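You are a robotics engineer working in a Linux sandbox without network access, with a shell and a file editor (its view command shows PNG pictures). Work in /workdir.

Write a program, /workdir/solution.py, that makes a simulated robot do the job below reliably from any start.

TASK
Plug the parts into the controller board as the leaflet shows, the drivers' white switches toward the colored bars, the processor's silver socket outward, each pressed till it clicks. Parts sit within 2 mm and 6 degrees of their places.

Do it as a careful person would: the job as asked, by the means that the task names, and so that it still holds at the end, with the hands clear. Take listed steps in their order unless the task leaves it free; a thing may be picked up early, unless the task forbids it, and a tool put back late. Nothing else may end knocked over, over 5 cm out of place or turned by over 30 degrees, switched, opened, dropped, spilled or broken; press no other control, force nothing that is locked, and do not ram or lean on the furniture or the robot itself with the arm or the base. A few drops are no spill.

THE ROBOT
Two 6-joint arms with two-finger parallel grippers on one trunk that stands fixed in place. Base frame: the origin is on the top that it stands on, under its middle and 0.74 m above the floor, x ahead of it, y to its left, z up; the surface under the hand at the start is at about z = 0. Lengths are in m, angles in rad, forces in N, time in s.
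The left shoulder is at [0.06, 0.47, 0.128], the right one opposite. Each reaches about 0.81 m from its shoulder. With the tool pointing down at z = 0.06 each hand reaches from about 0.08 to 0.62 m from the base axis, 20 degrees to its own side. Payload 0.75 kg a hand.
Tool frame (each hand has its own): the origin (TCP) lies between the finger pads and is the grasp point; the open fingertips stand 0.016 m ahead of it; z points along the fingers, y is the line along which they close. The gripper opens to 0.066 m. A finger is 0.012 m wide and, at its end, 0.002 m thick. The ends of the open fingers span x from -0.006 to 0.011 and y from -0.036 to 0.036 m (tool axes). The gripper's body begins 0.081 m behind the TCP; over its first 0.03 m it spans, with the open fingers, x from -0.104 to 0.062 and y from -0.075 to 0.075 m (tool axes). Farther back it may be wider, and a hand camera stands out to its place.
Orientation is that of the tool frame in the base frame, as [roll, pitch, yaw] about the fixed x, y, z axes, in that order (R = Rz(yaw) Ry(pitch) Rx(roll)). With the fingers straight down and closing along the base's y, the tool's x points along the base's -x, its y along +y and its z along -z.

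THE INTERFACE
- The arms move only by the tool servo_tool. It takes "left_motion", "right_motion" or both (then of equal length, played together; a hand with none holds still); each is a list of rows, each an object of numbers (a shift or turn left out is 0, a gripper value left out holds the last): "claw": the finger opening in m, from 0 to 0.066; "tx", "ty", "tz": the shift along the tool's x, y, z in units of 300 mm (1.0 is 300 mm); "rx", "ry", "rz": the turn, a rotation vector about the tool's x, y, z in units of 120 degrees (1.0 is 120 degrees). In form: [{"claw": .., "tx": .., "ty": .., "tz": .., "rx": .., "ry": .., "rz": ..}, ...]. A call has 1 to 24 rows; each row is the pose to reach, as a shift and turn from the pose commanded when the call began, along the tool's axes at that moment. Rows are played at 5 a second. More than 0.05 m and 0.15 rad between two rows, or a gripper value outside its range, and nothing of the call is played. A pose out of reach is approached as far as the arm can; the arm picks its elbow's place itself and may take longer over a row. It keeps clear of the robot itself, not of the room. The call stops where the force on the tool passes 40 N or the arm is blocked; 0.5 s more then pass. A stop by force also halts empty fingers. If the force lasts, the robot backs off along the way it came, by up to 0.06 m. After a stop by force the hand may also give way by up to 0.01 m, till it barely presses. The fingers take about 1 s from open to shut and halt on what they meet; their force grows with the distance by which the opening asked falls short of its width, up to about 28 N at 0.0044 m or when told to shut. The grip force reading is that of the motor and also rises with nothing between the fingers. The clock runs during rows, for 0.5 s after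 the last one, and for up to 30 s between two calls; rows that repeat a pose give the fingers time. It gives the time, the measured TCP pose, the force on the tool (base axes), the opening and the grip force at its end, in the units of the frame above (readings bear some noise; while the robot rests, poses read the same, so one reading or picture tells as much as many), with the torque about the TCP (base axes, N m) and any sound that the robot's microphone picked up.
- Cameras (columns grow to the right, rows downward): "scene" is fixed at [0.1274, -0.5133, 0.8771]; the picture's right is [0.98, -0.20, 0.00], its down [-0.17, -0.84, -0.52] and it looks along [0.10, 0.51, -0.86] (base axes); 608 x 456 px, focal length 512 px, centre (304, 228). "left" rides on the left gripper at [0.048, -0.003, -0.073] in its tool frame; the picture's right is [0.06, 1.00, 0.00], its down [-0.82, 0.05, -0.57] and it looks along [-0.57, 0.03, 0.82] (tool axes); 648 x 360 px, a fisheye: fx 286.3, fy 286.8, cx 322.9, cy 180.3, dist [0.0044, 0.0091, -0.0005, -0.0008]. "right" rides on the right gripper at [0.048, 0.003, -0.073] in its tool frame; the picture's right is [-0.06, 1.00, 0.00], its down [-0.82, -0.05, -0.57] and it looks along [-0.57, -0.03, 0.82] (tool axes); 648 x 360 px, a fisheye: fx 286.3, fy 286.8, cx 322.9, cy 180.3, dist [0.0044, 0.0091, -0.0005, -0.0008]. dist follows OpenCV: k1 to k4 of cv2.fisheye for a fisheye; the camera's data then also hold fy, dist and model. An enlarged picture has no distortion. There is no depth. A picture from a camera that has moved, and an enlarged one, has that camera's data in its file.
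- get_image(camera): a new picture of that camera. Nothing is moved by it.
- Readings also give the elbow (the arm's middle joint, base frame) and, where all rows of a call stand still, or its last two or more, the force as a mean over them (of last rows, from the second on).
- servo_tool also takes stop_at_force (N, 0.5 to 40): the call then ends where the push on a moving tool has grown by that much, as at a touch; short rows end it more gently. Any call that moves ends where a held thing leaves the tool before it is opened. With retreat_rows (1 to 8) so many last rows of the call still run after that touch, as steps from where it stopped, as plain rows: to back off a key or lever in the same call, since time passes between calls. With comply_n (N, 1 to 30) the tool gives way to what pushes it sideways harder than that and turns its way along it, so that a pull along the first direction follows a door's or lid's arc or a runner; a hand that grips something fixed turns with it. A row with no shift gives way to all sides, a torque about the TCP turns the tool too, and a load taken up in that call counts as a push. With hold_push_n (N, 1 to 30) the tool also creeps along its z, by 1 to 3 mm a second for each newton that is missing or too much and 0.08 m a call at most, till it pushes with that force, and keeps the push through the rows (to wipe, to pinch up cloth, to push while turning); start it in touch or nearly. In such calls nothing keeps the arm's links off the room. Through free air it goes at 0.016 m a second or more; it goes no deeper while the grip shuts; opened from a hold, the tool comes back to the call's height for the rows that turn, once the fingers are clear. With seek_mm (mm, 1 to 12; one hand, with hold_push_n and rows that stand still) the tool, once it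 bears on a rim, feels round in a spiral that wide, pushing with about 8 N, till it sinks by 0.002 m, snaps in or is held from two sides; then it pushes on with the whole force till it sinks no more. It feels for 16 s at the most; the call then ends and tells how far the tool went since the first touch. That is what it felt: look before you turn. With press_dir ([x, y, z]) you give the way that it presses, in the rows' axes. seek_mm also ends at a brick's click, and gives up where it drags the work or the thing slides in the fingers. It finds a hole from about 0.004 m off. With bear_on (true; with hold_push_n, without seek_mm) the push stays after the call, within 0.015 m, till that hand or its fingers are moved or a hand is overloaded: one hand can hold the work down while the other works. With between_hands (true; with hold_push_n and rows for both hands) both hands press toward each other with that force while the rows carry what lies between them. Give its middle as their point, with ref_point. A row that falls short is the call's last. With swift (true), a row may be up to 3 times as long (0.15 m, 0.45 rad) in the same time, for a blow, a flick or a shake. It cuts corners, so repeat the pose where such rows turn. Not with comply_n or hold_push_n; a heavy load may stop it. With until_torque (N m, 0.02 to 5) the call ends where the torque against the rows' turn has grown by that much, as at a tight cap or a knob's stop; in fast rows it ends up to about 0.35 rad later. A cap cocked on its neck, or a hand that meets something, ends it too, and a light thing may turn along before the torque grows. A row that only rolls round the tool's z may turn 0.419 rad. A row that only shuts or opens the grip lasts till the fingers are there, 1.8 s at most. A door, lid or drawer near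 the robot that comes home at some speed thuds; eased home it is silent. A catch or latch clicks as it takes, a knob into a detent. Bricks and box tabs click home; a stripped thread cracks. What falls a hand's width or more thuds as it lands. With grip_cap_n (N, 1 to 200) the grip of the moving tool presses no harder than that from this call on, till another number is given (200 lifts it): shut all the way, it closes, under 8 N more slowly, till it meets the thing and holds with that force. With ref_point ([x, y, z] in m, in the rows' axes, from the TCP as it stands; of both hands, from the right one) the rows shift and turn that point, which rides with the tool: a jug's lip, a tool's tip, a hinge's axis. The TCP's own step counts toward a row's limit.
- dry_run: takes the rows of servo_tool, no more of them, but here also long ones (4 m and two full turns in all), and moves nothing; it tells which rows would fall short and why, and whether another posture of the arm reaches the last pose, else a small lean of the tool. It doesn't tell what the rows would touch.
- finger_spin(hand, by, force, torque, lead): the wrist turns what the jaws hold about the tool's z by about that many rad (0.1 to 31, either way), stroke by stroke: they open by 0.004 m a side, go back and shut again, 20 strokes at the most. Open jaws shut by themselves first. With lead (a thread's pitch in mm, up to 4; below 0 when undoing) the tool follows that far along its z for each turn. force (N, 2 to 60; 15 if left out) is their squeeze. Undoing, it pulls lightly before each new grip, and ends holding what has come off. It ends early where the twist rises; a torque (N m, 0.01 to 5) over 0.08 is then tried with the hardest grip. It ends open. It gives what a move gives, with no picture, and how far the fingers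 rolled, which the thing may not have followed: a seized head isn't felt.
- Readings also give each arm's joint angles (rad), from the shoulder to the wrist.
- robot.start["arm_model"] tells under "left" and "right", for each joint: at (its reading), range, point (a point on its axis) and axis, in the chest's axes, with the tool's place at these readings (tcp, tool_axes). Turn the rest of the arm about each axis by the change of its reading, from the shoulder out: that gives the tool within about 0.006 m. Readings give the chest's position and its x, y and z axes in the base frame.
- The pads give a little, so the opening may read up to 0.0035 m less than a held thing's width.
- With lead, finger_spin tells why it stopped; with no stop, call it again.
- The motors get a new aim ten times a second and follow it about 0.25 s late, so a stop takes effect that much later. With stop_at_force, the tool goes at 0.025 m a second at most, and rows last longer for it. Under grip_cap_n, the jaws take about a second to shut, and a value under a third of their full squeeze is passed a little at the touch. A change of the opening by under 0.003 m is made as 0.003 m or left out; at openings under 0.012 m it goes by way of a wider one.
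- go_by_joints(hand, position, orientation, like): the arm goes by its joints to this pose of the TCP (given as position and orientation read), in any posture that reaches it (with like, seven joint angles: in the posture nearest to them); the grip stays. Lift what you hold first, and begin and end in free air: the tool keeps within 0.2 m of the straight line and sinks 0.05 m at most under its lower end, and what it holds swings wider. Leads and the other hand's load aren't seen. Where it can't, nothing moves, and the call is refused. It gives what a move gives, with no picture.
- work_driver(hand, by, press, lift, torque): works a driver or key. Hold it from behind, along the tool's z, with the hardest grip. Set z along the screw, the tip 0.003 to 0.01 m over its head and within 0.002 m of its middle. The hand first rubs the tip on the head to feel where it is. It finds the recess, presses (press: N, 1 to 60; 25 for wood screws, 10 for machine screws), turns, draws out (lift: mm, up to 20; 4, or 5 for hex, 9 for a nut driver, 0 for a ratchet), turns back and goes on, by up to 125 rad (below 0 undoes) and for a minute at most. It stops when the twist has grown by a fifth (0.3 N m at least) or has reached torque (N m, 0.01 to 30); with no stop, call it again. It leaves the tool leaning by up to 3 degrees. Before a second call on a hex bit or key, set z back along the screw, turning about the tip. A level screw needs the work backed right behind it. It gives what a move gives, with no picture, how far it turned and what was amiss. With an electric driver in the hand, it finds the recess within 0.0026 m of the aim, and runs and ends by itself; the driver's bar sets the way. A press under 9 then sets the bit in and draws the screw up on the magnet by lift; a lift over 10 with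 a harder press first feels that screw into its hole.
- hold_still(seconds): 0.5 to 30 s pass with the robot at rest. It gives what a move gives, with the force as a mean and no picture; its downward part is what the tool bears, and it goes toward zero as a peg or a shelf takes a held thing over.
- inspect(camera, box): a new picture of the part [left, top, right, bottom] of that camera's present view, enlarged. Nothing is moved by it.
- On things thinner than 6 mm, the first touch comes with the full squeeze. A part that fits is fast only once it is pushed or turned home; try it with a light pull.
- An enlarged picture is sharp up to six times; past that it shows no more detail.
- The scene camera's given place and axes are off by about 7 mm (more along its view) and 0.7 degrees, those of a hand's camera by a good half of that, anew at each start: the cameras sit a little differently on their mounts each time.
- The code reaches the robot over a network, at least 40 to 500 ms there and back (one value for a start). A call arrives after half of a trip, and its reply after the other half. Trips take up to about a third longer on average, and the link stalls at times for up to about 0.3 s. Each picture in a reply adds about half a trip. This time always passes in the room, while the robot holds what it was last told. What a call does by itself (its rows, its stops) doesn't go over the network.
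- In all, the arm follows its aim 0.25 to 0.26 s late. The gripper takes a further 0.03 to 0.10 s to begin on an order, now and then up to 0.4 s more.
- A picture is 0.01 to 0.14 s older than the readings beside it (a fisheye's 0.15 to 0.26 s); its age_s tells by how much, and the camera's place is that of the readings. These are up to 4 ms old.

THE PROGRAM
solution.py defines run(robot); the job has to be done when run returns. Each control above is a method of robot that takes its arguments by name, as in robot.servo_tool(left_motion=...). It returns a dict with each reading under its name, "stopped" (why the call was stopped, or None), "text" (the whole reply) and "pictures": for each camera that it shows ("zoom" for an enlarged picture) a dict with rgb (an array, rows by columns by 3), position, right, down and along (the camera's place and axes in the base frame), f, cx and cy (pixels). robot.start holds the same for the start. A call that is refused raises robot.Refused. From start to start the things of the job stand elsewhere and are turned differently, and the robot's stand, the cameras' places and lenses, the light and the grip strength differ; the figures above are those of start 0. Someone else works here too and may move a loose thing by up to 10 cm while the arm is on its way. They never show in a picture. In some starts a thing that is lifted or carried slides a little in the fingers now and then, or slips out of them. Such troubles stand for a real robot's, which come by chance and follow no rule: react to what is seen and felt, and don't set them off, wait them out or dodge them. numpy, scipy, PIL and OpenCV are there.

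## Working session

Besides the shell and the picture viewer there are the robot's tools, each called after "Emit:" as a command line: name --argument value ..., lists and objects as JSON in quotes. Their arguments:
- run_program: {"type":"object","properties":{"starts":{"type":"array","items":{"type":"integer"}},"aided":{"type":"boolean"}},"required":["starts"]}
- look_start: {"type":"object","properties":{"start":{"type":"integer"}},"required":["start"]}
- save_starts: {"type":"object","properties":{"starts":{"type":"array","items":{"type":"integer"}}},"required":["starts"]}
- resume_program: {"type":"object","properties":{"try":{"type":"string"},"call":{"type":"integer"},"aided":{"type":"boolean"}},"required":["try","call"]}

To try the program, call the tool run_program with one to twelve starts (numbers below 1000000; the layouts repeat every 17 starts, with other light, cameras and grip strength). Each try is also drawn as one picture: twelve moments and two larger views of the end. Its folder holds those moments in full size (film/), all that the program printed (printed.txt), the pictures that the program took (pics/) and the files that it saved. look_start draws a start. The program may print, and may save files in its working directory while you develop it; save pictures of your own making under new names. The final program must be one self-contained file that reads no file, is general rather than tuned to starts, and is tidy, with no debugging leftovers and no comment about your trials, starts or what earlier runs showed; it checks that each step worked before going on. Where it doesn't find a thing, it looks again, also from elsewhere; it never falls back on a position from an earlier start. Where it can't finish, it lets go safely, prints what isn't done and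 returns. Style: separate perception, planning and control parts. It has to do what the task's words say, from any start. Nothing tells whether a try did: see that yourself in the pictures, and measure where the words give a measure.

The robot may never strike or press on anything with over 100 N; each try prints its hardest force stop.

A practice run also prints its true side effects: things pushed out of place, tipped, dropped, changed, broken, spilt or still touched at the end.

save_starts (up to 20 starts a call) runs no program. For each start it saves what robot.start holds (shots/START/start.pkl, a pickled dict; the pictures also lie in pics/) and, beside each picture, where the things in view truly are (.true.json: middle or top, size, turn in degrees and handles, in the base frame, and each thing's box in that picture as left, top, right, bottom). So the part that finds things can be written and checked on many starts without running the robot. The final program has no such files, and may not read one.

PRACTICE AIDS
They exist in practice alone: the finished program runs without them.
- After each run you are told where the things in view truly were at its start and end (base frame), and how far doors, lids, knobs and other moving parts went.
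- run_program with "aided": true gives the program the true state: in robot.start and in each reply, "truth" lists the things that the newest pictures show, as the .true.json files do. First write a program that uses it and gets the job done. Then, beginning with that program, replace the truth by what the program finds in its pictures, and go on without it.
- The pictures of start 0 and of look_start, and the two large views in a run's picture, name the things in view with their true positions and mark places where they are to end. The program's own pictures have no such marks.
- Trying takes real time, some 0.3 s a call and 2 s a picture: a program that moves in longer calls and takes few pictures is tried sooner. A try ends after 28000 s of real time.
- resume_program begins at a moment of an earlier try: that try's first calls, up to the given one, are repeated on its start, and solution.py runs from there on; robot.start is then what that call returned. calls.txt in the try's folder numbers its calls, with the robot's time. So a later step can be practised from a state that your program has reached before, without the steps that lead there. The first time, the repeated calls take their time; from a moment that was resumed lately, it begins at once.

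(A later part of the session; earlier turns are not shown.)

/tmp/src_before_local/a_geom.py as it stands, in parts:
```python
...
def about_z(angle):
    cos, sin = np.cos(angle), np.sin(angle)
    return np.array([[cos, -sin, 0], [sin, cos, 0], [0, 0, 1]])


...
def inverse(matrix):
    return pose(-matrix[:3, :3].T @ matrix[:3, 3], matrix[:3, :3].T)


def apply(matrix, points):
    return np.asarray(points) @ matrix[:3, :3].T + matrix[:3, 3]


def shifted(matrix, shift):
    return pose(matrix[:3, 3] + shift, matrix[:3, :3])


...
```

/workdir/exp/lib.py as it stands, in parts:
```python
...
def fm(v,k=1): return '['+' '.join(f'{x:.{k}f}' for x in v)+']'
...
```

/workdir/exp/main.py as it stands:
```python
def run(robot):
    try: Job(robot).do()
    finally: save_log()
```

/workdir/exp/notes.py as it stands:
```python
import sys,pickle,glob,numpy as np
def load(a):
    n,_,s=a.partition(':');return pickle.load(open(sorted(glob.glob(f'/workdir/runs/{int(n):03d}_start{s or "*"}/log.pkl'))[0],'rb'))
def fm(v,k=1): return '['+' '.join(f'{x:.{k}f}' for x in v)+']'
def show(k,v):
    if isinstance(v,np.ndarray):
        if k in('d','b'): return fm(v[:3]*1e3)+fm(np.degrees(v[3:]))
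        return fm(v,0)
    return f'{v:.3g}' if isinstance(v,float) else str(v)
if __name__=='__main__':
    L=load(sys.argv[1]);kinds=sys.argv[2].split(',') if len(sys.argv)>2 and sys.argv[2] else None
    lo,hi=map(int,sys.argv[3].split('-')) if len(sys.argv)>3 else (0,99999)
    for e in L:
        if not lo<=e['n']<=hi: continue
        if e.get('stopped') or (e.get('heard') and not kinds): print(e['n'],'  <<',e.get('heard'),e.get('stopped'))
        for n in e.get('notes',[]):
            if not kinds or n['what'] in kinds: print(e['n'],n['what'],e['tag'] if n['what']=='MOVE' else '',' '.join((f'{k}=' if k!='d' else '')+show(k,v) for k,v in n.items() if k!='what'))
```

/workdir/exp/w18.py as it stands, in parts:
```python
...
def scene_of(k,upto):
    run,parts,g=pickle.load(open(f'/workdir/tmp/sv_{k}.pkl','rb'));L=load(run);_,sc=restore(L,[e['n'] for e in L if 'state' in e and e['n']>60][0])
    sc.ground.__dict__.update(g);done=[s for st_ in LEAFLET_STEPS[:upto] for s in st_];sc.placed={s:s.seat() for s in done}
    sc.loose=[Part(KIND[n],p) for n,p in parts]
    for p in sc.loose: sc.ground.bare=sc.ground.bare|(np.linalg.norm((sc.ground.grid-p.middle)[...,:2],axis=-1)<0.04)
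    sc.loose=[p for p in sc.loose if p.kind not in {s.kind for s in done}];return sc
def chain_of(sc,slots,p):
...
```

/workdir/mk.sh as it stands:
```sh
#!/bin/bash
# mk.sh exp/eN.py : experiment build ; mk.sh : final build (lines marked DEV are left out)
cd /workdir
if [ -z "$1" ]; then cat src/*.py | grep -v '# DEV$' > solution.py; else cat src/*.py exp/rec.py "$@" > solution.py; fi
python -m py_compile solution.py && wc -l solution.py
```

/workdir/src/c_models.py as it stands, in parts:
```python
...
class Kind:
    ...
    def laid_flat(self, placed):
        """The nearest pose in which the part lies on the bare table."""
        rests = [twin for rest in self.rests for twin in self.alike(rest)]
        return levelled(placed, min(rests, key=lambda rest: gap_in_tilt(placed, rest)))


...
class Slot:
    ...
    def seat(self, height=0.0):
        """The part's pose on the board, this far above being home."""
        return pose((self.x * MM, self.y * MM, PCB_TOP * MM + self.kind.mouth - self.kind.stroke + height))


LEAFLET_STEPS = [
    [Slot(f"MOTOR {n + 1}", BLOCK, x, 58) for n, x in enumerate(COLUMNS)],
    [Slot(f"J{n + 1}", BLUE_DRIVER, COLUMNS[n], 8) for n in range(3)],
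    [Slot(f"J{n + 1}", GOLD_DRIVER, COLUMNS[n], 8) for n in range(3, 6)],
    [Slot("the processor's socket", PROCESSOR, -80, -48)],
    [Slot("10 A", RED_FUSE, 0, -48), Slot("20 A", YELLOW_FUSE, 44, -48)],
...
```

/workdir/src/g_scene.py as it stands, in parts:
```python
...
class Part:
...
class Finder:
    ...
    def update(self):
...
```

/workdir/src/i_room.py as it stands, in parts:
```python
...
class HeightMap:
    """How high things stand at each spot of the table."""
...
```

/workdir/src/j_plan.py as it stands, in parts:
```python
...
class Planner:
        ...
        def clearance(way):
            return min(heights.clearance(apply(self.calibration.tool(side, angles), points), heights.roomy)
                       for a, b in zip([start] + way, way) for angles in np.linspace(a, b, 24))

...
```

```bash
cd /workdir/exp; cat w18.py; cat w19.py; cat ../src/i_room.py
```

```text
# random fuses on the rim: is there a plan?
from lib import *
from notes import load
import sys,time,pickle
def scene_of(k,upto):
    run,parts,g=pickle.load(open(f'/workdir/tmp/sv_{k}.pkl','rb'));L=load(run);_,sc=restore(L,[e['n'] for e in L if 'state' in e and e['n']>60][0])
    sc.ground.__dict__.update(g);done=[s for st_ in LEAFLET_STEPS[:upto] for s in st_];sc.placed={s:s.seat() for s in done}
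    sc.loose=[Part(KIND[n],p) for n,p in parts]
    for p in sc.loose: sc.ground.bare=sc.ground.bare|(np.linalg.norm((sc.ground.grid-p.middle)[...,:2],axis=-1)<0.04)
    sc.loose=[p for p in sc.loose if p.kind not in {s.kind for s in done}];return sc
def chain_of(sc,slots,p):
    P=Planner(sc);o=[]
    for k in range(5):
        m=P.next_move(slots)
        if not m: return o+['NONE']
        o.append(round(m.cost) if m.grip.width else -round(m.cost))
        if m.slot: return o
        p.pose=m.goal
    return o+['LOOP']
if __name__=='__main__':
  rng=np.random.default_rng(int(sys.argv[1]));bad=n=0
  for k in map(int,sys.argv[2].split(',')):
    sc=scene_of(k,4);sc.loose=[p for p in sc.loose if p.kind is not RED_FUSE];base=sc.loose
    for t in range(int(sys.argv[3])):
        s=rng.uniform(0,2*(294+184));d=rng.uniform(-7,12)
        xy=[(s-147,92+d),(s-294-147,-92-d),(147+d,s-588-92),(-147-d,s-772-92)][int(np.searchsorted([294,588,772],s))]
        placed=pose(rotation=about_z(rng.uniform(0,6.28)))@RED_FUSE.usual_rest;placed=shifted(placed,(apply(sc.board,np.r_[xy,0]*MM)-apply(placed,RED_FUSE.shape.middle))*(1,1,0))
        p=Part(RED_FUSE,settled(RED_FUSE.shape,placed,sc.floor));sc.loose=base+[p];loc=inverse(sc.board)@p.pose;mid=p.middle
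        if any(np.linalg.norm(q.middle-p.middle)<0.04 for q in base): continue
        out=np.array([(0,1),(0,-1),(1,0),(-1,0)][int(np.searchsorted([294,588,772],s))]);head=np.degrees(np.arccos(np.clip(unit(loc[:3,2]*(1,1,0))[:2]@out,-1,1)))
        tilt=np.degrees(tilt_of(p.pose));H=HeightMap(sc,p);P=Planner(sc)
        free=sum(bool(H.opening_for(p.pose@g.tool,g.width)) for g in grips_for(p.kind) if tilt_of(p.pose@g.tool,-1)<62*DEG)
        r=chain_of(sc,[SLOT['10 A']],p);n+=1
        if isinstance(r[-1],str): bad+=1;print(k,fm(mid*1e3,0),'d %.0f head-out angle %.0f tilt %.0f free grips %d'%(d,head,tilt,free),r,flush=True)
  print(bad,'of',n)
# replays surveys through the present code and compares the parts with the truth; plans the whole job
from w17 import *
NAMES={'green terminal block':BLOCK,'blue stepper driver':BLUE_DRIVER,'gold stepper driver':GOLD_DRIVER,'red processor module':PROCESSOR,'red fuse':RED_FUSE,'yellow fuse':YELLOW_FUSE,'black relay':RELAY}
for run in sys.argv[1:]:
    L=load(run)
    try: job=begun(L)
    except AssertionError as e: print(run,'diverges',e);continue
    sc=job.scene;T={tuple(x['centre']):x for e in L[:41] for x in e.get('truth') or [] if x['name'] in NAMES};T=list(T.values())
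    d=lambda p,x:np.linalg.norm((np.array(x['centre'])-p.middle)[:2]) if NAMES[x['name']] is p.kind else 1
    print(run,int(run.split(':')[1])%17,len(sc.loose),'missed',[(x['name'][:9],x['centre']) for x in T if min(d(p,x) for p in sc.loose)>0.02],'ghosts',[(p.kind.name,fm(p.middle*1e3,0),round(p.support,2)) for p in sc.loose if min(d(p,x) for x in T)>0.02],'weak',[(p.kind.name,round(p.support,2)) for p in sc.loose if p.support<0.65],plan_all(sc),flush=True)


# ======================================================================================
# Planning: room for the hand, and ways to hold the parts
# ======================================================================================

def lattice(*ranges):
    """Points about 16 mm apart that fill a box, which is given by its ranges in mm."""
    axes = [np.linspace(low, high, int(np.ceil((high - low) / 16)) + 1) for low, high in ranges]
    return np.array(list(itertools.product(*axes))) * MM


HAND_BODY = np.vstack([lattice((-104, -55), (-25, 25), (-137, -97)), lattice((40, 62), (-18, 18), (-95, -76)),
                       lattice((-30, 30), (-75, 75), (-110, -80)), lattice((-35, 35), (-35, 35), (-235, -125))[::2],
                       lattice((-18, 30), (-40, 40), (-40, -40)), lattice((-30, 25), (-48, 48), (-55, -55))])


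MARGINS = np.array([11, 8, 6]) * MM       # by how much the fingers open beyond a part, the best first


@lru_cache(maxsize=None)
def finger_points(opening):
    sections = [finger_section(opening, side, back * MM) for side in (-1, 1) for back in (0, 2, 4, 7, 10, 14, 19, 25, 32, 40)]
    return np.vstack([np.linspace(section[a], section[b], 5) for section in sections for a, b in ((0, 1), (2, 3))])


class HeightMap:
    """How high things stand at each spot of the table."""

    CELL = Ground.CELL / 2
    LEAFLET_SLOPE = 1.55

    def __init__(self, scene, without=None):
        self.origin = scene.ground.grid[0, 0, :2] - self.CELL / 2
        self.heights = np.kron(self._furniture(scene), np.ones((2, 2), np.float32))
        for chain in scene.calibration.chains.values():
            self._post(chain.shoulder, 0.125, 0.02)
            self._post(chain.shoulder, 0.065, 0.4)
        self._post(np.zeros(3), 0.055, 0.05)
        self._post(np.zeros(3), 0.035, 1.0)
        self._stamp(PLAIN_BOARD, scene.board)
        for shape, placed in scene.placed_solids(without) + [part.solid for part in scene.loose if part is not without]:
            self._stamp(shape, placed)
        self.snug = cv2.dilate(self.heights, np.ones((3, 3), np.uint8))
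        self.roomy = cv2.dilate(self.heights, cv2.getStructuringElement(cv2.MORPH_ELLIPSE, (15, 15))) + 6 * MM

    def _furniture(self, scene):
        """Small unknown things count as low. Large ones rise away from the robot, as the leaning leaflet does."""
        ground = scene.ground
        flat = ground.grid[..., :2]
        taken = ~ground.bare & (ground.seen | (flat[..., 0] > 0.25)) & ground.is_off(scene.board)
        known = ([(np.zeros(3), 0.075)] + [(chain.shoulder, 0.15) for chain in scene.calibration.chains.values()]
                 + [(part.middle, part.kind.shape.radius + 0.006) for part in scene.loose])
        for middle, radius in known:
            taken &= np.linalg.norm(flat - middle[:2], axis=-1) > radius
        square = np.ones((3, 3), np.uint8)
        taken = cv2.morphologyEx(cv2.morphologyEx(np.uint8(taken), cv2.MORPH_CLOSE, square), cv2.MORPH_OPEN, square)
        _, labels, stats, _ = cv2.connectedComponentsWithStats(taken)
        large = (stats[labels, cv2.CC_STAT_AREA] * Ground.CELL ** 2 > 0.01) & (taken > 0)
        depth = np.cumsum(large, axis=1) * Ground.CELL * large
        heights = np.clip(self.LEAFLET_SLOPE * depth, 0.02, 0.27) * (large | (taken > 0) & ground.seen)
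        return np.float32(np.where((flat[..., 1] < ground.edges[0]) | (flat[..., 1] > ground.edges[1]), 1, heights))

    def _cells(self, points):
        return (points[..., :2] - self.origin) / self.CELL

    def _fill(self, outline, height):
        cells = self._cells(outline)
        low = np.clip(np.floor(cells.min(axis=0)).astype(int), 0, len(self.heights) - 1)
        high = np.maximum(np.ceil(cells.max(axis=0)).astype(int), low) + 1
        window = self.heights[low[1]:high[1], low[0]:high[0]]
        layer = np.zeros_like(window)
        cv2.fillConvexPoly(layer, cv2.convexHull(np.int32(np.round((cells - low) * 16))), float(height), shift=4)
        np.maximum(window, layer, out=window)

    def _post(self, middle, radius, height):
        angles = np.arange(24) * 15 * DEG
        self._fill(middle[:2] + radius * np.c_[np.cos(angles), np.sin(angles)], height)

    def _stamp(self, shape, placed):
        for corners in apply(placed, shape.corners).reshape(-1, 8, 3):
            self._fill(corners, corners[:, 2].max())

    def clearance(self, points, layer):
        across, down = np.clip(np.round(self._cells(points)).astype(int), 0, len(layer) - 1).T
        return np.min(points[:, 2] - layer[down, across])

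    def opening_for(self, tool, width):
        """The opening with which the fingers can come down around something of this width, or None."""
        return next((width + margin for margin in MARGINS if self.admits(tool, width + margin)), None)

    def admits(self, tool, opening):
        """Whether the hand has room at this pose, and so all the way straight down to it."""
        return (self.clearance(apply(tool, finger_points(opening)), self.snug) > 0
                and self.clearance(apply(tool, HAND_BODY), self.roomy) > 0)


@dataclass(frozen=True, eq=False)
class Grip:
    tool: np.ndarray          # the tool's pose in the part's frame
    width: float
    cost: float
    central: bool             # whether a push from this grip goes through the middle of the pins


SIDEWAYS = [angle + half for angle in range(50, 131, 10) for half in (0, 180)]


def pinches(axis, width, spot, cost, angles=range(0, 360, 10), short=0.0):
    """The grips that close along an axis on a spot, or short of it (all in mm), coming from these angles about the axis."""
    grips = []
    for angle, closing in itertools.product(angles, (axis, -axis)):
        approach = turn(closing, angle * DEG) @ (Y if axis[2] else -Z)
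        rotation = np.c_[np.cross(closing, approach), closing, approach]
        tool = pose((np.array(spot) - short * approach) * MM - rotation @ FINGERTIP, rotation)
        grips.append(Grip(tool, width * MM, cost, np.hypot(*spot[:2]) < 5))
    return grips


@lru_cache(maxsize=None)
def grips_for(kind):
    """All grips, from every side, in which the fingers touch the part at their tips alone."""
    top = kind.shape.high[:, 2].max() / MM
    if kind is BLOCK:
        handles = [(Y, 13.9, (0, 0, 13.5), 0), (X, 21, (0, 0, 13.5), 0.05)]
    elif kind in (BLUE_DRIVER, GOLD_DRIVER):
        handles = [(X, 18.1, (0, 1.5, 15), 0), (Y, 21, (0, 4.5, 18), 2.5), (X, 24, (0, 0, 9.3), 2), (Y, 32, (0, 0, 9.3), 2)]
        handles += [(Y, 21, (x, 4.5, 22), 4, SIDEWAYS) for x in (-5, 5)]
        handles += [(Z, top, (x, 4.5, top / 2), 5, range(50, 311, 10)) for x in (-6, 6)]
    elif kind is PROCESSOR:
        handles = [(Y, 15.9, (-16.5, 0, 15.5), 0), (X, 21, (-20.55, 0, 16), 1), (Y, 19.7, (0, 0, 9.3), 2)]
    elif kind is RELAY:
        handles = [(X, 25.9, (0, 0, 24), 0), (Y, 25.8, (0, 0, 24), 0)]
    else:
        handles = [(X, 18, (0, 0, 11), 0), (X, 18, (0, 0, 11), 0.32, range(-60, 61, 10), 3.2), (Y, 4.6, (0, 0, 12), 0.5)]
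        handles += [(X, 19.1, (0, 0, z), 2 + abs(z - 18) / 2, SIDEWAYS) for z in (18, 21)] + [(X, 18, (0, 0, 5), 3, SIDEWAYS)]
        handles += [(Z, 19.1, (x, 0, 9.55), 4 + abs(x) / 5, (-10, 0, 10, 170, 180, 190), -1.1) for x in (-4, 0, 4)]
    return [grip for handle in handles for grip in pinches(*handle)
            if not kind.shape.holds(apply(grip.tool @ pose(MM * Z), finger_points(grip.width + 1.5 * MM)))]


def touches(part, rotation):
    """The ways for shut fingertips, turned like this in the room, to rest on the face of a fuse that lies flat."""
    tips = finger_points(0.0)
    levels = tips @ rotation[2]
    lowest = tips[levels < levels.min() + 0.7 * MM].mean(axis=0)
    for x, z in itertools.product((0, -6, 6), (13, 9, 17)):
        spot = apply(part.pose, np.array([x, 2.3 * np.sign(part.pose[2, 1]), z]) * MM)
        yield Grip(inverse(part.pose) @ pose(spot - rotation @ lowest, rotation), 0.0, np.hypot(x, z - 13) / 4, False)


def presses_for(kind):
    """The ways for both fingertips to press on a part from above."""
    top = kind.shape.high[:, 2].max() / MM
    if kind is PROCESSOR:
        crowns = [(X, 16, (10, 0, 11.3), 0), (Y, 7, (4, 0, 11.3), 1)]
    elif kind in (BLUE_DRIVER, GOLD_DRIVER):
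        crowns = [(Y, 10, (0, 2, top), 0), (X, 10, (0, 1, top), 0.3)]
    else:
        crowns = [(X, 11, (0, 0, top), 0), (Y, {BLOCK: 7, RELAY: 11}.get(kind, 0), (0, 0, top), 0.5)]
    return [press for crown in crowns for press in pinches(*crown, range(-30, 31, 10))]
```

```bash
cd /workdir/exp; ls ../tmp/sv_*.pkl | tr '\n' ' '; cat > x6.py <<'E'
from w18 import *
rng=np.random.default_rng(int(sys.argv[1]));bad=n=0
for k in map(int,sys.argv[2].split(',')):
  for step,slots in enumerate(LEAFLET_STEPS):
    sc=scene_of(k,step);every=sc.loose;mine=[p for p in every if any(s.kind is p.kind for s in slots)];base=[p for p in every if p not in mine]
    if not mine: continue
    for t in range(int(sys.argv[3])):
        q=mine[rng.integers(len(mine))];a=rng.uniform(0,6.28);d=rng.uniform(0.03,0.1)
        placed=shifted(q.kind.laid_flat(q.pose),d*about_z(a)@X);p=Part(q.kind,placed);sc.loose=base+[p]
        H=HeightMap(sc,p);pts=apply(placed,q.kind.shape.points)*(1,1,0)
        if H.clearance(pts,cv2.dilate(H.heights,np.ones((7,7),np.uint8)))<0: continue
        slot=[s for s in slots if s.kind is p.kind];slot=slot[rng.integers(len(slot))]
        old=dict(sc.placed);sc.placed.update({s:s.seat() for s in slots if s is not slot and s.kind is p.kind});mid=p.middle
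        r=chain_of(sc,[slot],p);n+=1;sc.placed=old
        if isinstance(r[-1],str): bad+=1;print(k,p.kind.name,slot.name,fm(q.middle*1e3,0),fm(mid*1e3,0),fm(apply(inverse(sc.board),mid)*1e3,0),r,flush=True)
print(bad,'of',n)
E
nohup python x6.py 1 0,1,2,3,4,5,6,7,8,9,10,11,12,13,14,15,16 8 > ../tmp/x6.out 2>&1 &
cd ..; ./mk.sh exp/main.py
```

```text
../tmp/sv_0.pkl ../tmp/sv_1.pkl ../tmp/sv_10.pkl ../tmp/sv_11.pkl ../tmp/sv_12.pkl ../tmp/sv_13.pkl ../tmp/sv_14.pkl ../tmp/sv_15.pkl ../tmp/sv_16.pkl ../tmp/sv_2.pkl ../tmp/sv_4.pkl ../tmp/sv_5.pkl ../tmp/sv_6.pkl ../tmp/sv_7.pkl ../tmp/sv_8.pkl ../tmp/sv_9.pkl 2421 solution.py
```

```bash
cd /workdir/exp; pkill -f x6.py; nohup python x6.py 1 0,1,2,4,5,6,7,8,9,10,11,12,13,14,15,16 8 > ../tmp/x6.out 2>&1 &
sleep 1
```

```text
(no output)
```

Emit:
run_program --starts '[311,401,416,10,408,411,417,409,430,432]' --aided true

```text
start 311: the program ran to its end; ended at 1976 s after 789 calls; force stops 0; side effects: none; picture: runs/028_start311/film.png
truly, at the start (base frame, m): blue stepper driver middle [0.507, -0.164, 0.014], turned 75.0 degrees; green terminal block middle [0.56, -0.365, 0.011], turned -123.0 degrees; blue stepper driver middle [0.384, 0.11, 0.014], turned -78.0 degrees; green terminal block middle [0.292, -0.32, 0.011], turned -56.0 degrees; blue stepper driver middle [0.521, 0.031, 0.014], turned 161.0 degrees; green terminal block middle [0.301, -0.494, 0.011], turned 30.0 degrees; gold stepper driver middle [0.256, 0.201, 0.011], turned -95.0 degrees; green terminal block middle [0.184, -0.334, 0.011], turned 106.0 degrees; gold stepper driver middle [0.246, 0.121, 0.011], turned 122.0 degrees; green terminal block middle [0.638, -0.362, 0.011], turned -67.0 degrees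; gold stepper driver middle [0.089, 0.022, 0.011], turned 34.0 degrees; green terminal block middle [0.198, -0.208, 0.011], turned 66.0 degrees; red processor module middle [0.318, 0.123, 0.012], turned -16.0 degrees; black relay middle [0.207, 0.023, 0.018], turned -68.0 degrees; red fuse middle [0.243, -0.268, 0.002], turned 39.0 degrees; yellow fuse middle [0.493, -0.272, 0.002], turned 154.0 degrees
truly, at the end (base frame, m): blue stepper driver middle [0.393, -0.069, 0.029], turned -90.0 degrees; green terminal block middle [0.443, -0.069, 0.025], turned -90.0 degrees; blue stepper driver middle [0.393, 0.015, 0.029], turned -90.0 degrees; green terminal block middle [0.443, -0.153, 0.025], turned -90.0 degrees; blue stepper driver middle [0.393, -0.027, 0.029], turned -90.0 degrees; green terminal block middle [0.443, -0.111, 0.025], turned -90.0 degrees; gold stepper driver middle [0.393, -0.153, 0.026], turned -90.0 degrees; green terminal block middle [0.443, -0.027, 0.025], turned -90.0 degrees; gold stepper driver middle [0.394, -0.195, 0.027], turned -90.0 degrees; green terminal block middle [0.703, -0.328, 0.011], turned -70.0 degrees; gold stepper driver middle [0.393, -0.111, 0.026], turned -90.0 degrees; green terminal block middle [0.443, -0.195, 0.025], turned -90.0 degrees; red processor module middle [0.337, -0.01, 0.027], turned -90.0 degrees; black relay middle [0.337, -0.19, 0.032], turned 90.0 degrees; red fuse middle [0.337, -0.09, 0.024], turned 89.0 degrees; yellow fuse middle [0.337, -0.134, 0.024], turned 90.0 degrees
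Trying again: the gold driver was not gripped.
Not done: terminal block in MOTOR 1

start 401: the program ran to its end; ended at 1038 s after 499 calls; force stops 0; side effects: none; picture: runs/028_start401/film.png
truly, at the start (base frame, m): blue stepper driver middle [0.113, 0.088, 0.014], turned -17.0 degrees; green terminal block middle [0.189, 0.197, 0.011], turned -138.0 degrees; blue stepper driver middle [0.608, 0.318, 0.014], turned 110.0 degrees; green terminal block middle [0.196, 0.034, 0.011], turned -129.0 degrees; blue stepper driver middle [0.289, 0.256, 0.014], turned 24.0 degrees; green terminal block middle [0.188, -0.075, 0.011], turned -12.0 degrees; gold stepper driver middle [0.193, 0.109, 0.011], turned 157.0 degrees; green terminal block middle [0.252, 0.094, 0.011], turned -155.0 degrees; gold stepper driver middle [0.32, 0.313, 0.011], turned -93.0 degrees; green terminal block middle [0.235, -0.28, 0.011], turned -88.0 degrees; gold stepper driver middle [0.453, 0.249, 0.011], turned 178.0 degrees; green terminal block middle [0.356, -0.195, 0.011], turned 19.0 degrees; red processor module middle [0.113, 0.212, 0.012], turned 159.0 degrees; black relay middle [0.458, -0.144, 0.018], turned -15.0 degrees; red fuse middle [0.484, -0.293, 0.002], turned 81.0 degrees; yellow fuse middle [0.239, 0.152, 0.002], turned 169.0 degrees
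truly, at the end (base frame, m): blue stepper driver middle [0.393, 0.123, 0.029], turned -90.0 degrees; green terminal block middle [0.443, 0.081, 0.025], turned 90.0 degrees; blue stepper driver middle [0.393, 0.081, 0.028], turned -90.0 degrees; green terminal block middle [0.443, 0.123, 0.025], turned -90.0 degrees; blue stepper driver middle [0.393, 0.165, 0.028], turned -90.0 degrees; green terminal block middle [0.443, -0.045, 0.025], turned -90.0 degrees; gold stepper driver middle [0.393, -0.003, 0.026], turned -90.0 degrees; green terminal block middle [0.443, 0.165, 0.025], turned -90.0 degrees; gold stepper driver middle [0.393, -0.045, 0.026], turned -90.0 degrees; green terminal block middle [0.443, 0.039, 0.025], turned 90.0 degrees; gold stepper driver middle [0.393, 0.039, 0.026], turned -90.0 degrees; green terminal block middle [0.443, -0.003, 0.025], turned -90.0 degrees; red processor module middle [0.337, 0.14, 0.027], turned -90.0 degrees; black relay middle [0.337, -0.04, 0.032], turned -90.0 degrees; red fuse middle [0.337, 0.06, 0.024], turned 89.0 degrees; yellow fuse middle [0.337, 0.017, 0.024], turned 90.0 degrees
Trying again: the blue driver does not show as expected in the fingers.
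All parts are plugged in and have clicked.

start 416: the program ran to its end; ended at 1054 s after 527 calls; force stops 0; side effects: none; picture: runs/028_start416/film.png
truly, at the start (base frame, m): blue stepper driver middle [0.529, 0.115, 0.014], turned -171.0 degrees; green terminal block middle [0.374, -0.352, 0.011], turned 37.0 degrees; blue stepper driver middle [0.29, 0.271, 0.014], turned -139.0 degrees; green terminal block middle [0.635, -0.284, 0.011], turned -11.0 degrees; blue stepper driver middle [0.195, 0.357, 0.014], turned 159.0 degrees; green terminal block middle [0.25, -0.257, 0.011], turned -171.0 degrees; gold stepper driver middle [0.482, 0.288, 0.011], turned -2.0 degrees; green terminal block middle [0.34, -0.214, 0.011], turned -87.0 degrees; gold stepper driver middle [0.267, 0.191, 0.011], turned -35.0 degrees; green terminal block middle [0.266, 0.1, 0.011], turned -130.0 degrees; gold stepper driver middle [0.326, 0.207, 0.011], turned -114.0 degrees; green terminal block middle [0.491, -0.182, 0.011], turned -106.0 degrees; red processor module middle [0.394, 0.316, 0.012], turned -54.0 degrees; black relay middle [0.47, -0.253, 0.018], turned -65.0 degrees; red fuse middle [0.429, -0.181, 0.002], turned 137.0 degrees; yellow fuse middle [0.248, -0.146, 0.002], turned 120.0 degrees
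truly, at the end (base frame, m): blue stepper driver middle [0.393, 0.031, 0.029], turned -90.0 degrees; green terminal block middle [0.443, -0.053, 0.025], turned -90.0 degrees; blue stepper driver middle [0.393, 0.115, 0.028], turned -90.0 degrees; green terminal block middle [0.443, 0.073, 0.025], turned -90.0 degrees; blue stepper driver middle [0.393, 0.073, 0.028], turned -90.0 degrees; green terminal block middle [0.443, -0.011, 0.025], turned 90.0 degrees; gold stepper driver middle [0.393, -0.011, 0.026], turned -90.0 degrees; green terminal block middle [0.443, -0.095, 0.025], turned 90.0 degrees; gold stepper driver middle [0.393, -0.053, 0.026], turned -90.0 degrees; green terminal block middle [0.443, 0.115, 0.025], turned 90.0 degrees; gold stepper driver middle [0.393, -0.095, 0.026], turned -90.0 degrees; green terminal block middle [0.443, 0.031, 0.025], turned -90.0 degrees; red processor module middle [0.337, 0.09, 0.027], turned -90.0 degrees; black relay middle [0.337, -0.09, 0.032], turned 90.0 degrees; red fuse middle [0.337, 0.01, 0.024], turned 90.0 degrees; yellow fuse middle [0.337, -0.034, 0.024], turned 90.0 degrees
All parts are plugged in and have clicked.

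start 10: the program ran to its end; ended at 1064 s after 468 calls; force stops 0; side effects: none; picture: runs/028_start10/film.png
truly, at the start (base frame, m): blue stepper driver middle [0.113, 0.088, 0.014], turned -17.0 degrees; green terminal block middle [0.189, 0.197, 0.011], turned -138.0 degrees; blue stepper driver middle [0.608, 0.318, 0.014], turned 110.0 degrees; green terminal block middle [0.196, 0.034, 0.011], turned -129.0 degrees; blue stepper driver middle [0.289, 0.256, 0.014], turned 24.0 degrees; green terminal block middle [0.188, -0.075, 0.011], turned -12.0 degrees; gold stepper driver middle [0.193, 0.109, 0.011], turned 157.0 degrees; green terminal block middle [0.252, 0.094, 0.011], turned -155.0 degrees; gold stepper driver middle [0.32, 0.313, 0.011], turned -93.0 degrees; green terminal block middle [0.235, -0.28, 0.011], turned -88.0 degrees; gold stepper driver middle [0.453, 0.249, 0.011], turned 178.0 degrees; green terminal block middle [0.356, -0.195, 0.011], turned 19.0 degrees; red processor module middle [0.113, 0.212, 0.012], turned 159.0 degrees; black relay middle [0.458, -0.144, 0.018], turned -15.0 degrees; red fuse middle [0.484, -0.293, 0.002], turned 81.0 degrees; yellow fuse middle [0.239, 0.152, 0.002], turned 169.0 degrees
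truly, at the end (base frame, m): blue stepper driver middle [0.393, 0.123, 0.028], turned -90.0 degrees; green terminal block middle [0.443, 0.081, 0.025], turned 90.0 degrees; blue stepper driver middle [0.393, 0.081, 0.028], turned -90.0 degrees; green terminal block middle [0.443, 0.123, 0.025], turned -90.0 degrees; blue stepper driver middle [0.393, 0.165, 0.028], turned -90.0 degrees; green terminal block middle [0.443, -0.045, 0.025], turned -90.0 degrees; gold stepper driver middle [0.393, -0.003, 0.026], turned -90.0 degrees; green terminal block middle [0.443, 0.165, 0.025], turned -90.0 degrees; gold stepper driver middle [0.393, -0.045, 0.027], turned -90.0 degrees; green terminal block middle [0.443, 0.039, 0.025], turned 90.0 degrees; gold stepper driver middle [0.393, 0.039, 0.026], turned -90.0 degrees; green terminal block middle [0.443, -0.003, 0.025], turned -89.0 degrees; red processor module middle [0.337, 0.14, 0.027], turned -90.0 degrees; black relay middle [0.337, -0.04, 0.032], turned -90.0 degrees; red fuse middle [0.337, 0.06, 0.024], turned 90.0 degrees; yellow fuse middle [0.337, 0.016, 0.024], turned 90.0 degrees
All parts are plugged in and have clicked.

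start 408: the program ran to its end; ended at 1178 s after 570 calls; force stops 0; side effects: none; picture: runs/028_start408/film.png
truly, at the start (base frame, m): blue stepper driver middle [0.177, 0.037, 0.014], turned -37.0 degrees; green terminal block middle [0.13, -0.011, 0.011], turned 89.0 degrees; blue stepper driver middle [0.312, 0.229, 0.014], turned 87.0 degrees; green terminal block middle [0.482, -0.233, 0.011], turned -138.0 degrees; blue stepper driver middle [0.23, 0.151, 0.014], turned -18.0 degrees; green terminal block middle [0.151, -0.248, 0.011], turned 167.0 degrees; gold stepper driver middle [0.425, 0.333, 0.011], turned 132.0 degrees; green terminal block middle [0.534, -0.211, 0.011], turned -41.0 degrees; gold stepper driver middle [0.118, 0.126, 0.011], turned -174.0 degrees; green terminal block middle [0.531, -0.007, 0.011], turned -9.0 degrees; gold stepper driver middle [0.52, 0.06, 0.011], turned 157.0 degrees; green terminal block middle [0.292, -0.286, 0.011], turned 90.0 degrees; red processor module middle [0.108, -0.1, 0.012], turned 87.0 degrees; black relay middle [0.472, -0.281, 0.018], turned -96.0 degrees; red fuse middle [0.408, 0.165, 0.002], turned 14.0 degrees; yellow fuse middle [0.505, -0.129, 0.002], turned 49.0 degrees
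truly, at the end (base frame, m): blue stepper driver middle [0.393, 0.065, 0.029], turned -90.0 degrees; green terminal block middle [0.443, -0.145, 0.025], turned -90.0 degrees; blue stepper driver middle [0.393, -0.019, 0.028], turned -90.0 degrees; green terminal block middle [0.443, -0.061, 0.025], turned 90.0 degrees; blue stepper driver middle [0.393, 0.023, 0.029], turned -90.0 degrees; green terminal block middle [0.443, -0.019, 0.025], turned 90.0 degrees; gold stepper driver middle [0.393, -0.145, 0.026], turned -90.0 degrees; green terminal block middle [0.443, 0.023, 0.025], turned 90.0 degrees; gold stepper driver middle [0.393, -0.103, 0.026], turned -90.0 degrees; green terminal block middle [0.443, 0.065, 0.025], turned -90.0 degrees; gold stepper driver middle [0.393, -0.061, 0.026], turned -90.0 degrees; green terminal block middle [0.443, -0.103, 0.025], turned -90.0 degrees; red processor module middle [0.337, 0.04, 0.027], turned -90.0 degrees; black relay middle [0.337, -0.14, 0.032], turned 91.0 degrees; red fuse middle [0.337, -0.039, 0.025], turned 90.0 degrees; yellow fuse middle [0.337, -0.084, 0.024], turned 90.0 degrees
All parts are plugged in and have clicked.

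start 411: the program ran to its end; ended at 1711 s after 918 calls; force stops 1, the hardest at 41 N; side effects: none; picture: runs/028_start411/film.png
truly, at the start (base frame, m): blue stepper driver middle [0.246, 0.325, 0.014], turned 49.0 degrees; green terminal block middle [0.452, -0.217, 0.011], turned -72.0 degrees; blue stepper driver middle [0.217, 0.257, 0.014], turned 159.0 degrees; green terminal block middle [0.445, -0.111, 0.011], turned -170.0 degrees; blue stepper driver middle [0.416, 0.281, 0.014], turned -48.0 degrees; green terminal block middle [0.27, 0.13, 0.011], turned -78.0 degrees; gold stepper driver middle [0.196, 0.19, 0.011], turned -97.0 degrees; green terminal block middle [0.36, -0.154, 0.011], turned -179.0 degrees; gold stepper driver middle [0.318, 0.292, 0.011], turned -25.0 degrees; green terminal block middle [0.402, -0.259, 0.011], turned -142.0 degrees; gold stepper driver middle [0.476, 0.318, 0.011], turned 178.0 degrees; green terminal block middle [0.217, -0.122, 0.011], turned 65.0 degrees; red processor module middle [0.135, -0.042, 0.012], turned -161.0 degrees; black relay middle [0.302, -0.194, 0.018], turned -118.0 degrees; red fuse middle [0.27, -0.121, 0.002], turned -68.0 degrees; yellow fuse middle [0.169, 0.083, 0.002], turned 115.0 degrees
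truly, at the end (base frame, m): blue stepper driver middle [0.393, 0.081, 0.029], turned -90.0 degrees; green terminal block middle [0.452, -0.217, 0.011], turned -72.0 degrees; blue stepper driver middle [0.393, 0.123, 0.028], turned -90.0 degrees; green terminal block middle [0.445, -0.111, 0.011], turned -170.0 degrees; blue stepper driver middle [0.393, 0.165, 0.028], turned -90.0 degrees; green terminal block middle [0.443, 0.165, 0.025], turned 90.0 degrees; gold stepper driver middle [0.393, -0.045, 0.026], turned -89.0 degrees; green terminal block middle [0.36, -0.154, 0.011], turned -179.0 degrees; gold stepper driver middle [0.393, -0.003, 0.026], turned -90.0 degrees; green terminal block middle [0.443, -0.045, 0.025], turned 90.0 degrees; gold stepper driver middle [0.393, 0.039, 0.026], turned -90.0 degrees; green terminal block middle [0.443, 0.123, 0.025], turned 90.0 degrees; red processor module middle [0.337, 0.14, 0.027], turned -90.0 degrees; black relay middle [0.337, -0.04, 0.032], turned 90.0 degrees; red fuse middle [0.337, 0.06, 0.024], turned 90.0 degrees; yellow fuse middle [0.337, 0.016, 0.024], turned 91.0 degrees
Not done: terminal block in MOTOR 2, terminal block in MOTOR 3, terminal block in MOTOR 4, terminal block in MOTOR 5

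start 417: the program ran to its end; ended at 1105 s after 542 calls; force stops 0; side effects: none; picture: runs/028_start417/film.png
truly, at the start (base frame, m): blue stepper driver middle [0.492, 0.285, 0.014], turned 63.0 degrees; green terminal block middle [0.476, -0.196, 0.011], turned 66.0 degrees; blue stepper driver middle [0.529, 0.226, 0.014], turned -157.0 degrees; green terminal block middle [0.326, -0.175, 0.011], turned 35.0 degrees; blue stepper driver middle [0.393, 0.307, 0.014], turned -117.0 degrees; green terminal block middle [0.271, 0.127, 0.011], turned 177.0 degrees; gold stepper driver middle [0.178, 0.243, 0.011], turned -36.0 degrees; green terminal block middle [0.119, -0.011, 0.011], turned -67.0 degrees; gold stepper driver middle [0.244, 0.084, 0.011], turned -111.0 degrees; green terminal block middle [0.553, -0.214, 0.011], turned -32.0 degrees; gold stepper driver middle [0.565, 0.328, 0.011], turned -6.0 degrees; green terminal block middle [0.36, -0.214, 0.011], turned 102.0 degrees; red processor module middle [0.276, 0.251, 0.012], turned 71.0 degrees; black relay middle [0.327, -0.128, 0.018], turned -10.0 degrees; red fuse middle [0.128, -0.097, 0.002], turned -38.0 degrees; yellow fuse middle [0.124, 0.058, 0.002], turned 114.0 degrees
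truly, at the end (base frame, m): blue stepper driver middle [0.393, 0.123, 0.029], turned -90.0 degrees; green terminal block middle [0.443, 0.039, 0.025], turned 90.0 degrees; blue stepper driver middle [0.393, 0.081, 0.028], turned -90.0 degrees; green terminal block middle [0.443, -0.045, 0.025], turned -90.0 degrees; blue stepper driver middle [0.393, 0.165, 0.028], turned -90.0 degrees; green terminal block middle [0.443, 0.165, 0.025], turned -90.0 degrees; gold stepper driver middle [0.393, -0.003, 0.026], turned -89.0 degrees; green terminal block middle [0.443, 0.123, 0.025], turned 90.0 degrees; gold stepper driver middle [0.393, 0.039, 0.026], turned -90.0 degrees; green terminal block middle [0.443, 0.081, 0.025], turned -90.0 degrees; gold stepper driver middle [0.393, -0.044, 0.027], turned -90.0 degrees; green terminal block middle [0.443, -0.003, 0.025], turned -90.0 degrees; red processor module middle [0.337, 0.14, 0.027], turned -90.0 degrees; black relay middle [0.338, -0.04, 0.032], turned 90.0 degrees; red fuse middle [0.337, 0.06, 0.024], turned 90.0 degrees; yellow fuse middle [0.337, 0.017, 0.024], turned 90.0 degrees
Trying again: the gold driver has slid too far in the fingers.
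All parts are plugged in and have clicked.

start 409: the program ran to its end; ended at 1284 s after 540 calls; force stops 0; side effects: none; picture: runs/028_start409/film.png
truly, at the start (base frame, m): blue stepper driver middle [0.552, 0.285, 0.014], turned 62.0 degrees; green terminal block middle [0.138, -0.176, 0.011], turned -37.0 degrees; blue stepper driver middle [0.217, 0.282, 0.014], turned 104.0 degrees; green terminal block middle [0.504, -0.119, 0.011], turned -42.0 degrees; blue stepper driver middle [0.412, 0.183, 0.014], turned 7.0 degrees; green terminal block middle [0.245, -0.012, 0.011], turned 111.0 degrees; gold stepper driver middle [0.36, 0.201, 0.011], turned 76.0 degrees; green terminal block middle [0.272, -0.295, 0.011], turned -102.0 degrees; gold stepper driver middle [0.255, 0.139, 0.011], turned 83.0 degrees; green terminal block middle [0.344, -0.334, 0.011], turned -117.0 degrees; gold stepper driver middle [0.125, 0.07, 0.011], turned 153.0 degrees; green terminal block middle [0.357, -0.239, 0.011], turned -170.0 degrees; red processor module middle [0.263, 0.049, 0.012], turned 13.0 degrees; black relay middle [0.258, -0.201, 0.018], turned 66.0 degrees; red fuse middle [0.566, -0.293, 0.002], turned 31.0 degrees; yellow fuse middle [0.117, -0.107, 0.002], turned -142.0 degrees
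truly, at the end (base frame, m): blue stepper driver middle [0.393, -0.019, 0.029], turned -90.0 degrees; green terminal block middle [0.443, -0.061, 0.025], turned 90.0 degrees; blue stepper driver middle [0.393, 0.023, 0.028], turned -90.0 degrees; green terminal block middle [0.443, 0.023, 0.025], turned 90.0 degrees; blue stepper driver middle [0.393, 0.065, 0.028], turned -90.0 degrees; green terminal block middle [0.443, 0.065, 0.025], turned -90.0 degrees; gold stepper driver middle [0.393, -0.145, 0.026], turned -90.0 degrees; green terminal block middle [0.443, -0.019, 0.025], turned 90.0 degrees; gold stepper driver middle [0.393, -0.061, 0.026], turned -90.0 degrees; green terminal block middle [0.443, -0.103, 0.025], turned 90.0 degrees; gold stepper driver middle [0.393, -0.103, 0.026], turned -90.0 degrees; green terminal block middle [0.443, -0.145, 0.025], turned 90.0 degrees; red processor module middle [0.337, 0.04, 0.027], turned -90.0 degrees; black relay middle [0.337, -0.14, 0.032], turned 90.0 degrees; red fuse middle [0.337, -0.04, 0.024], turned 89.0 degrees; yellow fuse middle [0.337, -0.084, 0.024], turned 89.0 degrees
All parts are plugged in and have clicked.

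start 430: the program ran to its end; ended at 1218 s after 533 calls; force stops 0; side effects: none; picture: runs/028_start430/film.png
truly, at the start (base frame, m): blue stepper driver middle [0.507, -0.164, 0.014], turned 75.0 degrees; green terminal block middle [0.56, -0.365, 0.011], turned -123.0 degrees; blue stepper driver middle [0.384, 0.11, 0.014], turned -78.0 degrees; green terminal block middle [0.292, -0.32, 0.011], turned -56.0 degrees; blue stepper driver middle [0.521, 0.031, 0.014], turned 161.0 degrees; green terminal block middle [0.301, -0.494, 0.011], turned 30.0 degrees; gold stepper driver middle [0.256, 0.201, 0.011], turned -95.0 degrees; green terminal block middle [0.184, -0.334, 0.011], turned 106.0 degrees; gold stepper driver middle [0.246, 0.121, 0.011], turned 122.0 degrees; green terminal block middle [0.638, -0.362, 0.011], turned -67.0 degrees; gold stepper driver middle [0.089, 0.022, 0.011], turned 34.0 degrees; green terminal block middle [0.198, -0.208, 0.011], turned 66.0 degrees; red processor module middle [0.318, 0.123, 0.012], turned -16.0 degrees; black relay middle [0.207, 0.023, 0.018], turned -68.0 degrees; red fuse middle [0.243, -0.268, 0.002], turned 39.0 degrees; yellow fuse middle [0.493, -0.272, 0.002], turned 154.0 degrees
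truly, at the end (base frame, m): blue stepper driver middle [0.393, -0.069, 0.028], turned -90.0 degrees; green terminal block middle [0.443, -0.069, 0.025], turned -90.0 degrees; blue stepper driver middle [0.393, 0.015, 0.029], turned -90.0 degrees; green terminal block middle [0.443, -0.153, 0.025], turned -90.0 degrees; blue stepper driver middle [0.393, -0.027, 0.028], turned -90.0 degrees; green terminal block middle [0.443, -0.111, 0.025], turned -90.0 degrees; gold stepper driver middle [0.393, -0.153, 0.026], turned -90.0 degrees; green terminal block middle [0.443, -0.027, 0.025], turned -89.0 degrees; gold stepper driver middle [0.394, -0.195, 0.027], turned -90.0 degrees; green terminal block middle [0.443, 0.015, 0.025], turned -90.0 degrees; gold stepper driver middle [0.393, -0.111, 0.027], turned -90.0 degrees; green terminal block middle [0.443, -0.195, 0.025], turned -90.0 degrees; red processor module middle [0.337, -0.01, 0.027], turned -90.0 degrees; black relay middle [0.337, -0.19, 0.032], turned 90.0 degrees; red fuse middle [0.337, -0.09, 0.024], turned 90.0 degrees; yellow fuse middle [0.337, -0.134, 0.024], turned 90.0 degrees
All parts are plugged in and have clicked.

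start 432: the program ran to its end; ended at 1149 s after 506 calls; force stops 0; side effects: none; picture: runs/028_start432/film.png
truly, at the start (base frame, m): blue stepper driver middle [0.409, 0.263, 0.014], turned 15.0 degrees; green terminal block middle [0.124, -0.081, 0.011], turned 51.0 degrees; blue stepper driver middle [0.176, 0.105, 0.014], turned 110.0 degrees; green terminal block middle [0.236, -0.134, 0.011], turned -108.0 degrees; blue stepper driver middle [0.102, 0.211, 0.014], turned -20.0 degrees; green terminal block middle [0.358, -0.171, 0.011], turned 71.0 degrees; gold stepper driver middle [0.484, 0.349, 0.011], turned -83.0 degrees; green terminal block middle [0.481, -0.02, 0.011], turned 84.0 degrees; gold stepper driver middle [0.397, 0.362, 0.011], turned -151.0 degrees; green terminal block middle [0.171, -0.127, 0.011], turned 149.0 degrees; gold stepper driver middle [0.18, 0.232, 0.011], turned -10.0 degrees; green terminal block middle [0.482, -0.145, 0.011], turned 16.0 degrees; red processor module middle [0.289, 0.296, 0.012], turned 87.0 degrees; black relay middle [0.308, -0.193, 0.018], turned 8.0 degrees; red fuse middle [0.486, 0.102, 0.002], turned -97.0 degrees; yellow fuse middle [0.444, 0.075, 0.002], turned -1.0 degrees
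truly, at the end (base frame, m): blue stepper driver middle [0.343, 0.123, 0.029], turned -90.0 degrees; green terminal block middle [0.393, 0.165, 0.025], turned -90.0 degrees; blue stepper driver middle [0.343, 0.165, 0.028], turned -90.0 degrees; green terminal block middle [0.393, -0.003, 0.025], turned 90.0 degrees; blue stepper driver middle [0.343, 0.081, 0.028], turned -90.0 degrees; green terminal block middle [0.393, -0.045, 0.025], turned -90.0 degrees; gold stepper driver middle [0.343, -0.045, 0.026], turned -90.0 degrees; green terminal block middle [0.393, 0.123, 0.025], turned -90.0 degrees; gold stepper driver middle [0.343, 0.039, 0.026], turned -90.0 degrees; green terminal block middle [0.393, 0.039, 0.025], turned -90.0 degrees; gold stepper driver middle [0.343, -0.003, 0.026], turned -90.0 degrees; green terminal block middle [0.393, 0.081, 0.025], turned 90.0 degrees; red processor module middle [0.287, 0.14, 0.027], turned -90.0 degrees; black relay middle [0.287, -0.04, 0.032], turned 90.0 degrees; red fuse middle [0.287, 0.06, 0.024], turned 90.0 degrees; yellow fuse middle [0.287, 0.016, 0.024], turned 90.0 degrees
All parts are plugged in and have clicked.
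```

```bash
cd /workdir/exp; cat ../tmp/x6.out; for s in 311 401 416 10 408 411 417 409 430 432; do python notes.py 28:$s mount | tr '\n' ' ' | cut -c1-200; echo; done; python notes.py 28:411 MOVE,pick,atgrip,MISHAP,survey,socket,BOARDMOVED,SEARCH 0-260 | cut -c1-170 | head -70
```

```text
4 terminal block MOTOR 3 [435 -152 11] [517 -181 11] [194 231 11] ['NONE']
5 terminal block MOTOR 6 [561 -371 11] [617 -307 11] [211 230 11] ['NONE']
12 terminal block MOTOR 3 [591 -173 11] [651 -240 11] [307 265 11] ['NONE']
14 terminal block MOTOR 5 [505 -219 11] [540 -174 11] [232 206 11] ['NONE']
4 of 587
7 mount  sups=[98 99 98] [2.0 1.0 10.7][-0.2 -0.1 -0.0] 14 mount  sups=[82 99 99] [-1.2 1.0 -0.6][-0.2 0.2 -0.0] 

7 mount  sups=[74 99 93] [-0.2 -3.0 -10.4][-0.5 -0.3 0.1] 14 mount  sups=[96 99 99] [-0.8 -3.3 -1.9][-0.3 0.1 0.0] 

7 mount  sups=[95 98 98] [1.1 3.8 0.7][-0.3 -0.0 -0.5] 14 mount  sups=[96 96 96] [-1.6 3.8 -8.7][-0.4 0.1 0.0] 

7 mount  sups=[82 99 95] [-3.6 -3.0 -6.1][-0.3 -0.1 -0.2] 14 mount  sups=[98 99 99] [-0.3 -3.6 -2.5][0.1 -0.0 0.2] 

7 mount  sups=[97 99 99] [-1.3 2.0 0.6][-0.2 -0.1 0.2] 14 mount  sups=[84 97 99] [1.8 0.2 -2.8][-0.4 0.0 -0.3] 

7 mount  sups=[83 98 95] [-0.5 -0.0 3.5][-0.4 -0.2 -0.3] 14 mount  sups=[98 99 99] [0.4 3.6 -3.2][-0.3 0.2 0.1] 534   << None stopped in row 6 (left hand): the force on the tool passed its limit at 41

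7 mount  sups=[78 97 96] [-3.8 0.3 -3.2][-0.4 -0.2 0.3] 14 mount  sups=[99 99 97] [-2.6 2.7 -0.6][-0.6 0.1 0.4] 

7 mount  sups=[94 100 97] [-5.2 0.2 1.7][-0.2 -0.1 0.2] 14 mount  sups=[87 99 98] [3.9 -6.2 -2.9][-0.1 0.3 -0.2] 

7 mount  sups=[96 99 97] [-0.3 -2.5 -1.8][0.0 -0.2 -0.2] 14 mount  sups=[85 99 99] [7.1 4.5 -4.8][-0.3 0.2 0.3] 

7 mount  sups=[81 96 95] [1.1 -4.9 -6.5][-0.1 -0.2 -0.1] 14 mount  sups=[99 99 99] [-1.0 -1.8 -3.4][-0.4 0.0 -0.1] 

50 survey  n=16
50 MOVE None kind=terminal block side=left at=[270 134 11] w=13.9 tilt=0
52 pick  kind=terminal block sup=0.899 [0.2 -0.1 0.3][0.1 0.0 -0.3]
57 atgrip  [-0.1 0.7 -0.4][-0.1 -0.1 0.3] bias=[-1 -0 1 -1 -1 0] w=12.9
72 socket  sup=0.878 click=True [0.5 0.1 -0.2][0.2 -1.0 -0.2]
72 MOVE MOTOR 1 kind=terminal block side=right at=[404 -253 11] w=13.9 tilt=0
75 pick  kind=terminal block sup=0.857 [1.4 -1.7 0.9][-0.1 0.2 0.2]
80 atgrip  [1.0 -0.2 -0.3][-0.0 -0.1 -0.1] bias=[0 0 5 0 -7 0] w=12.9
94 socket  sup=0.911 click=True [-0.4 0.1 0.0][-0.0 0.6 -0.0]
94 MOVE MOTOR 6 kind=terminal block side=left at=[220 -118 11] w=13.9 tilt=10
98 pick  kind=terminal block sup=0.854 [-0.7 0.5 -0.6][0.2 -0.6 0.2]
106 atgrip  [0.9 -0.7 -0.7][-0.2 0.1 -0.2] bias=[1 5 2 -2 -1 4] w=12.9
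120 socket  sup=0.696 click=True [3.6 0.8 2.8][2.0 -7.5 0.0]
120 MOVE MOTOR 2 kind=terminal block side=left at=[444 126 28] w=13.9 tilt=0
122 pick  kind=terminal block sup=0.815 [-0.2 -0.3 0.5][-0.1 0.3 -0.1]
127 atgrip  [0.1 1.4 -1.6][0.2 -0.0 0.2] bias=[1 1 2 -5 -4 2] w=12.9
145 socket  sup=0.795 click=False [0.3 0.1 -0.1][0.3 -0.2 -0.2]
162 socket  sup=0.84 click=False [-0.1 0.3 -0.0][0.5 0.1 -0.4]
176 socket  sup=0.815 click=False [-0.1 0.4 -0.0][0.7 0.2 -0.3]
191 socket  sup=0.832 click=False [-0.1 0.4 -0.0][0.7 0.1 -0.3]
206 socket  sup=0.822 click=False [-0.0 0.4 0.0][0.6 0.1 -0.3]
221 socket  sup=0.834 click=False [-0.1 0.4 -0.1][0.7 0.2 -0.4]
236 socket  sup=0.844 click=False [-0.1 0.4 -0.1][0.7 0.2 -0.4]
251 socket  sup=0.854 click=False [-0.1 0.3 -0.0][0.6 0.1 -0.3]
```

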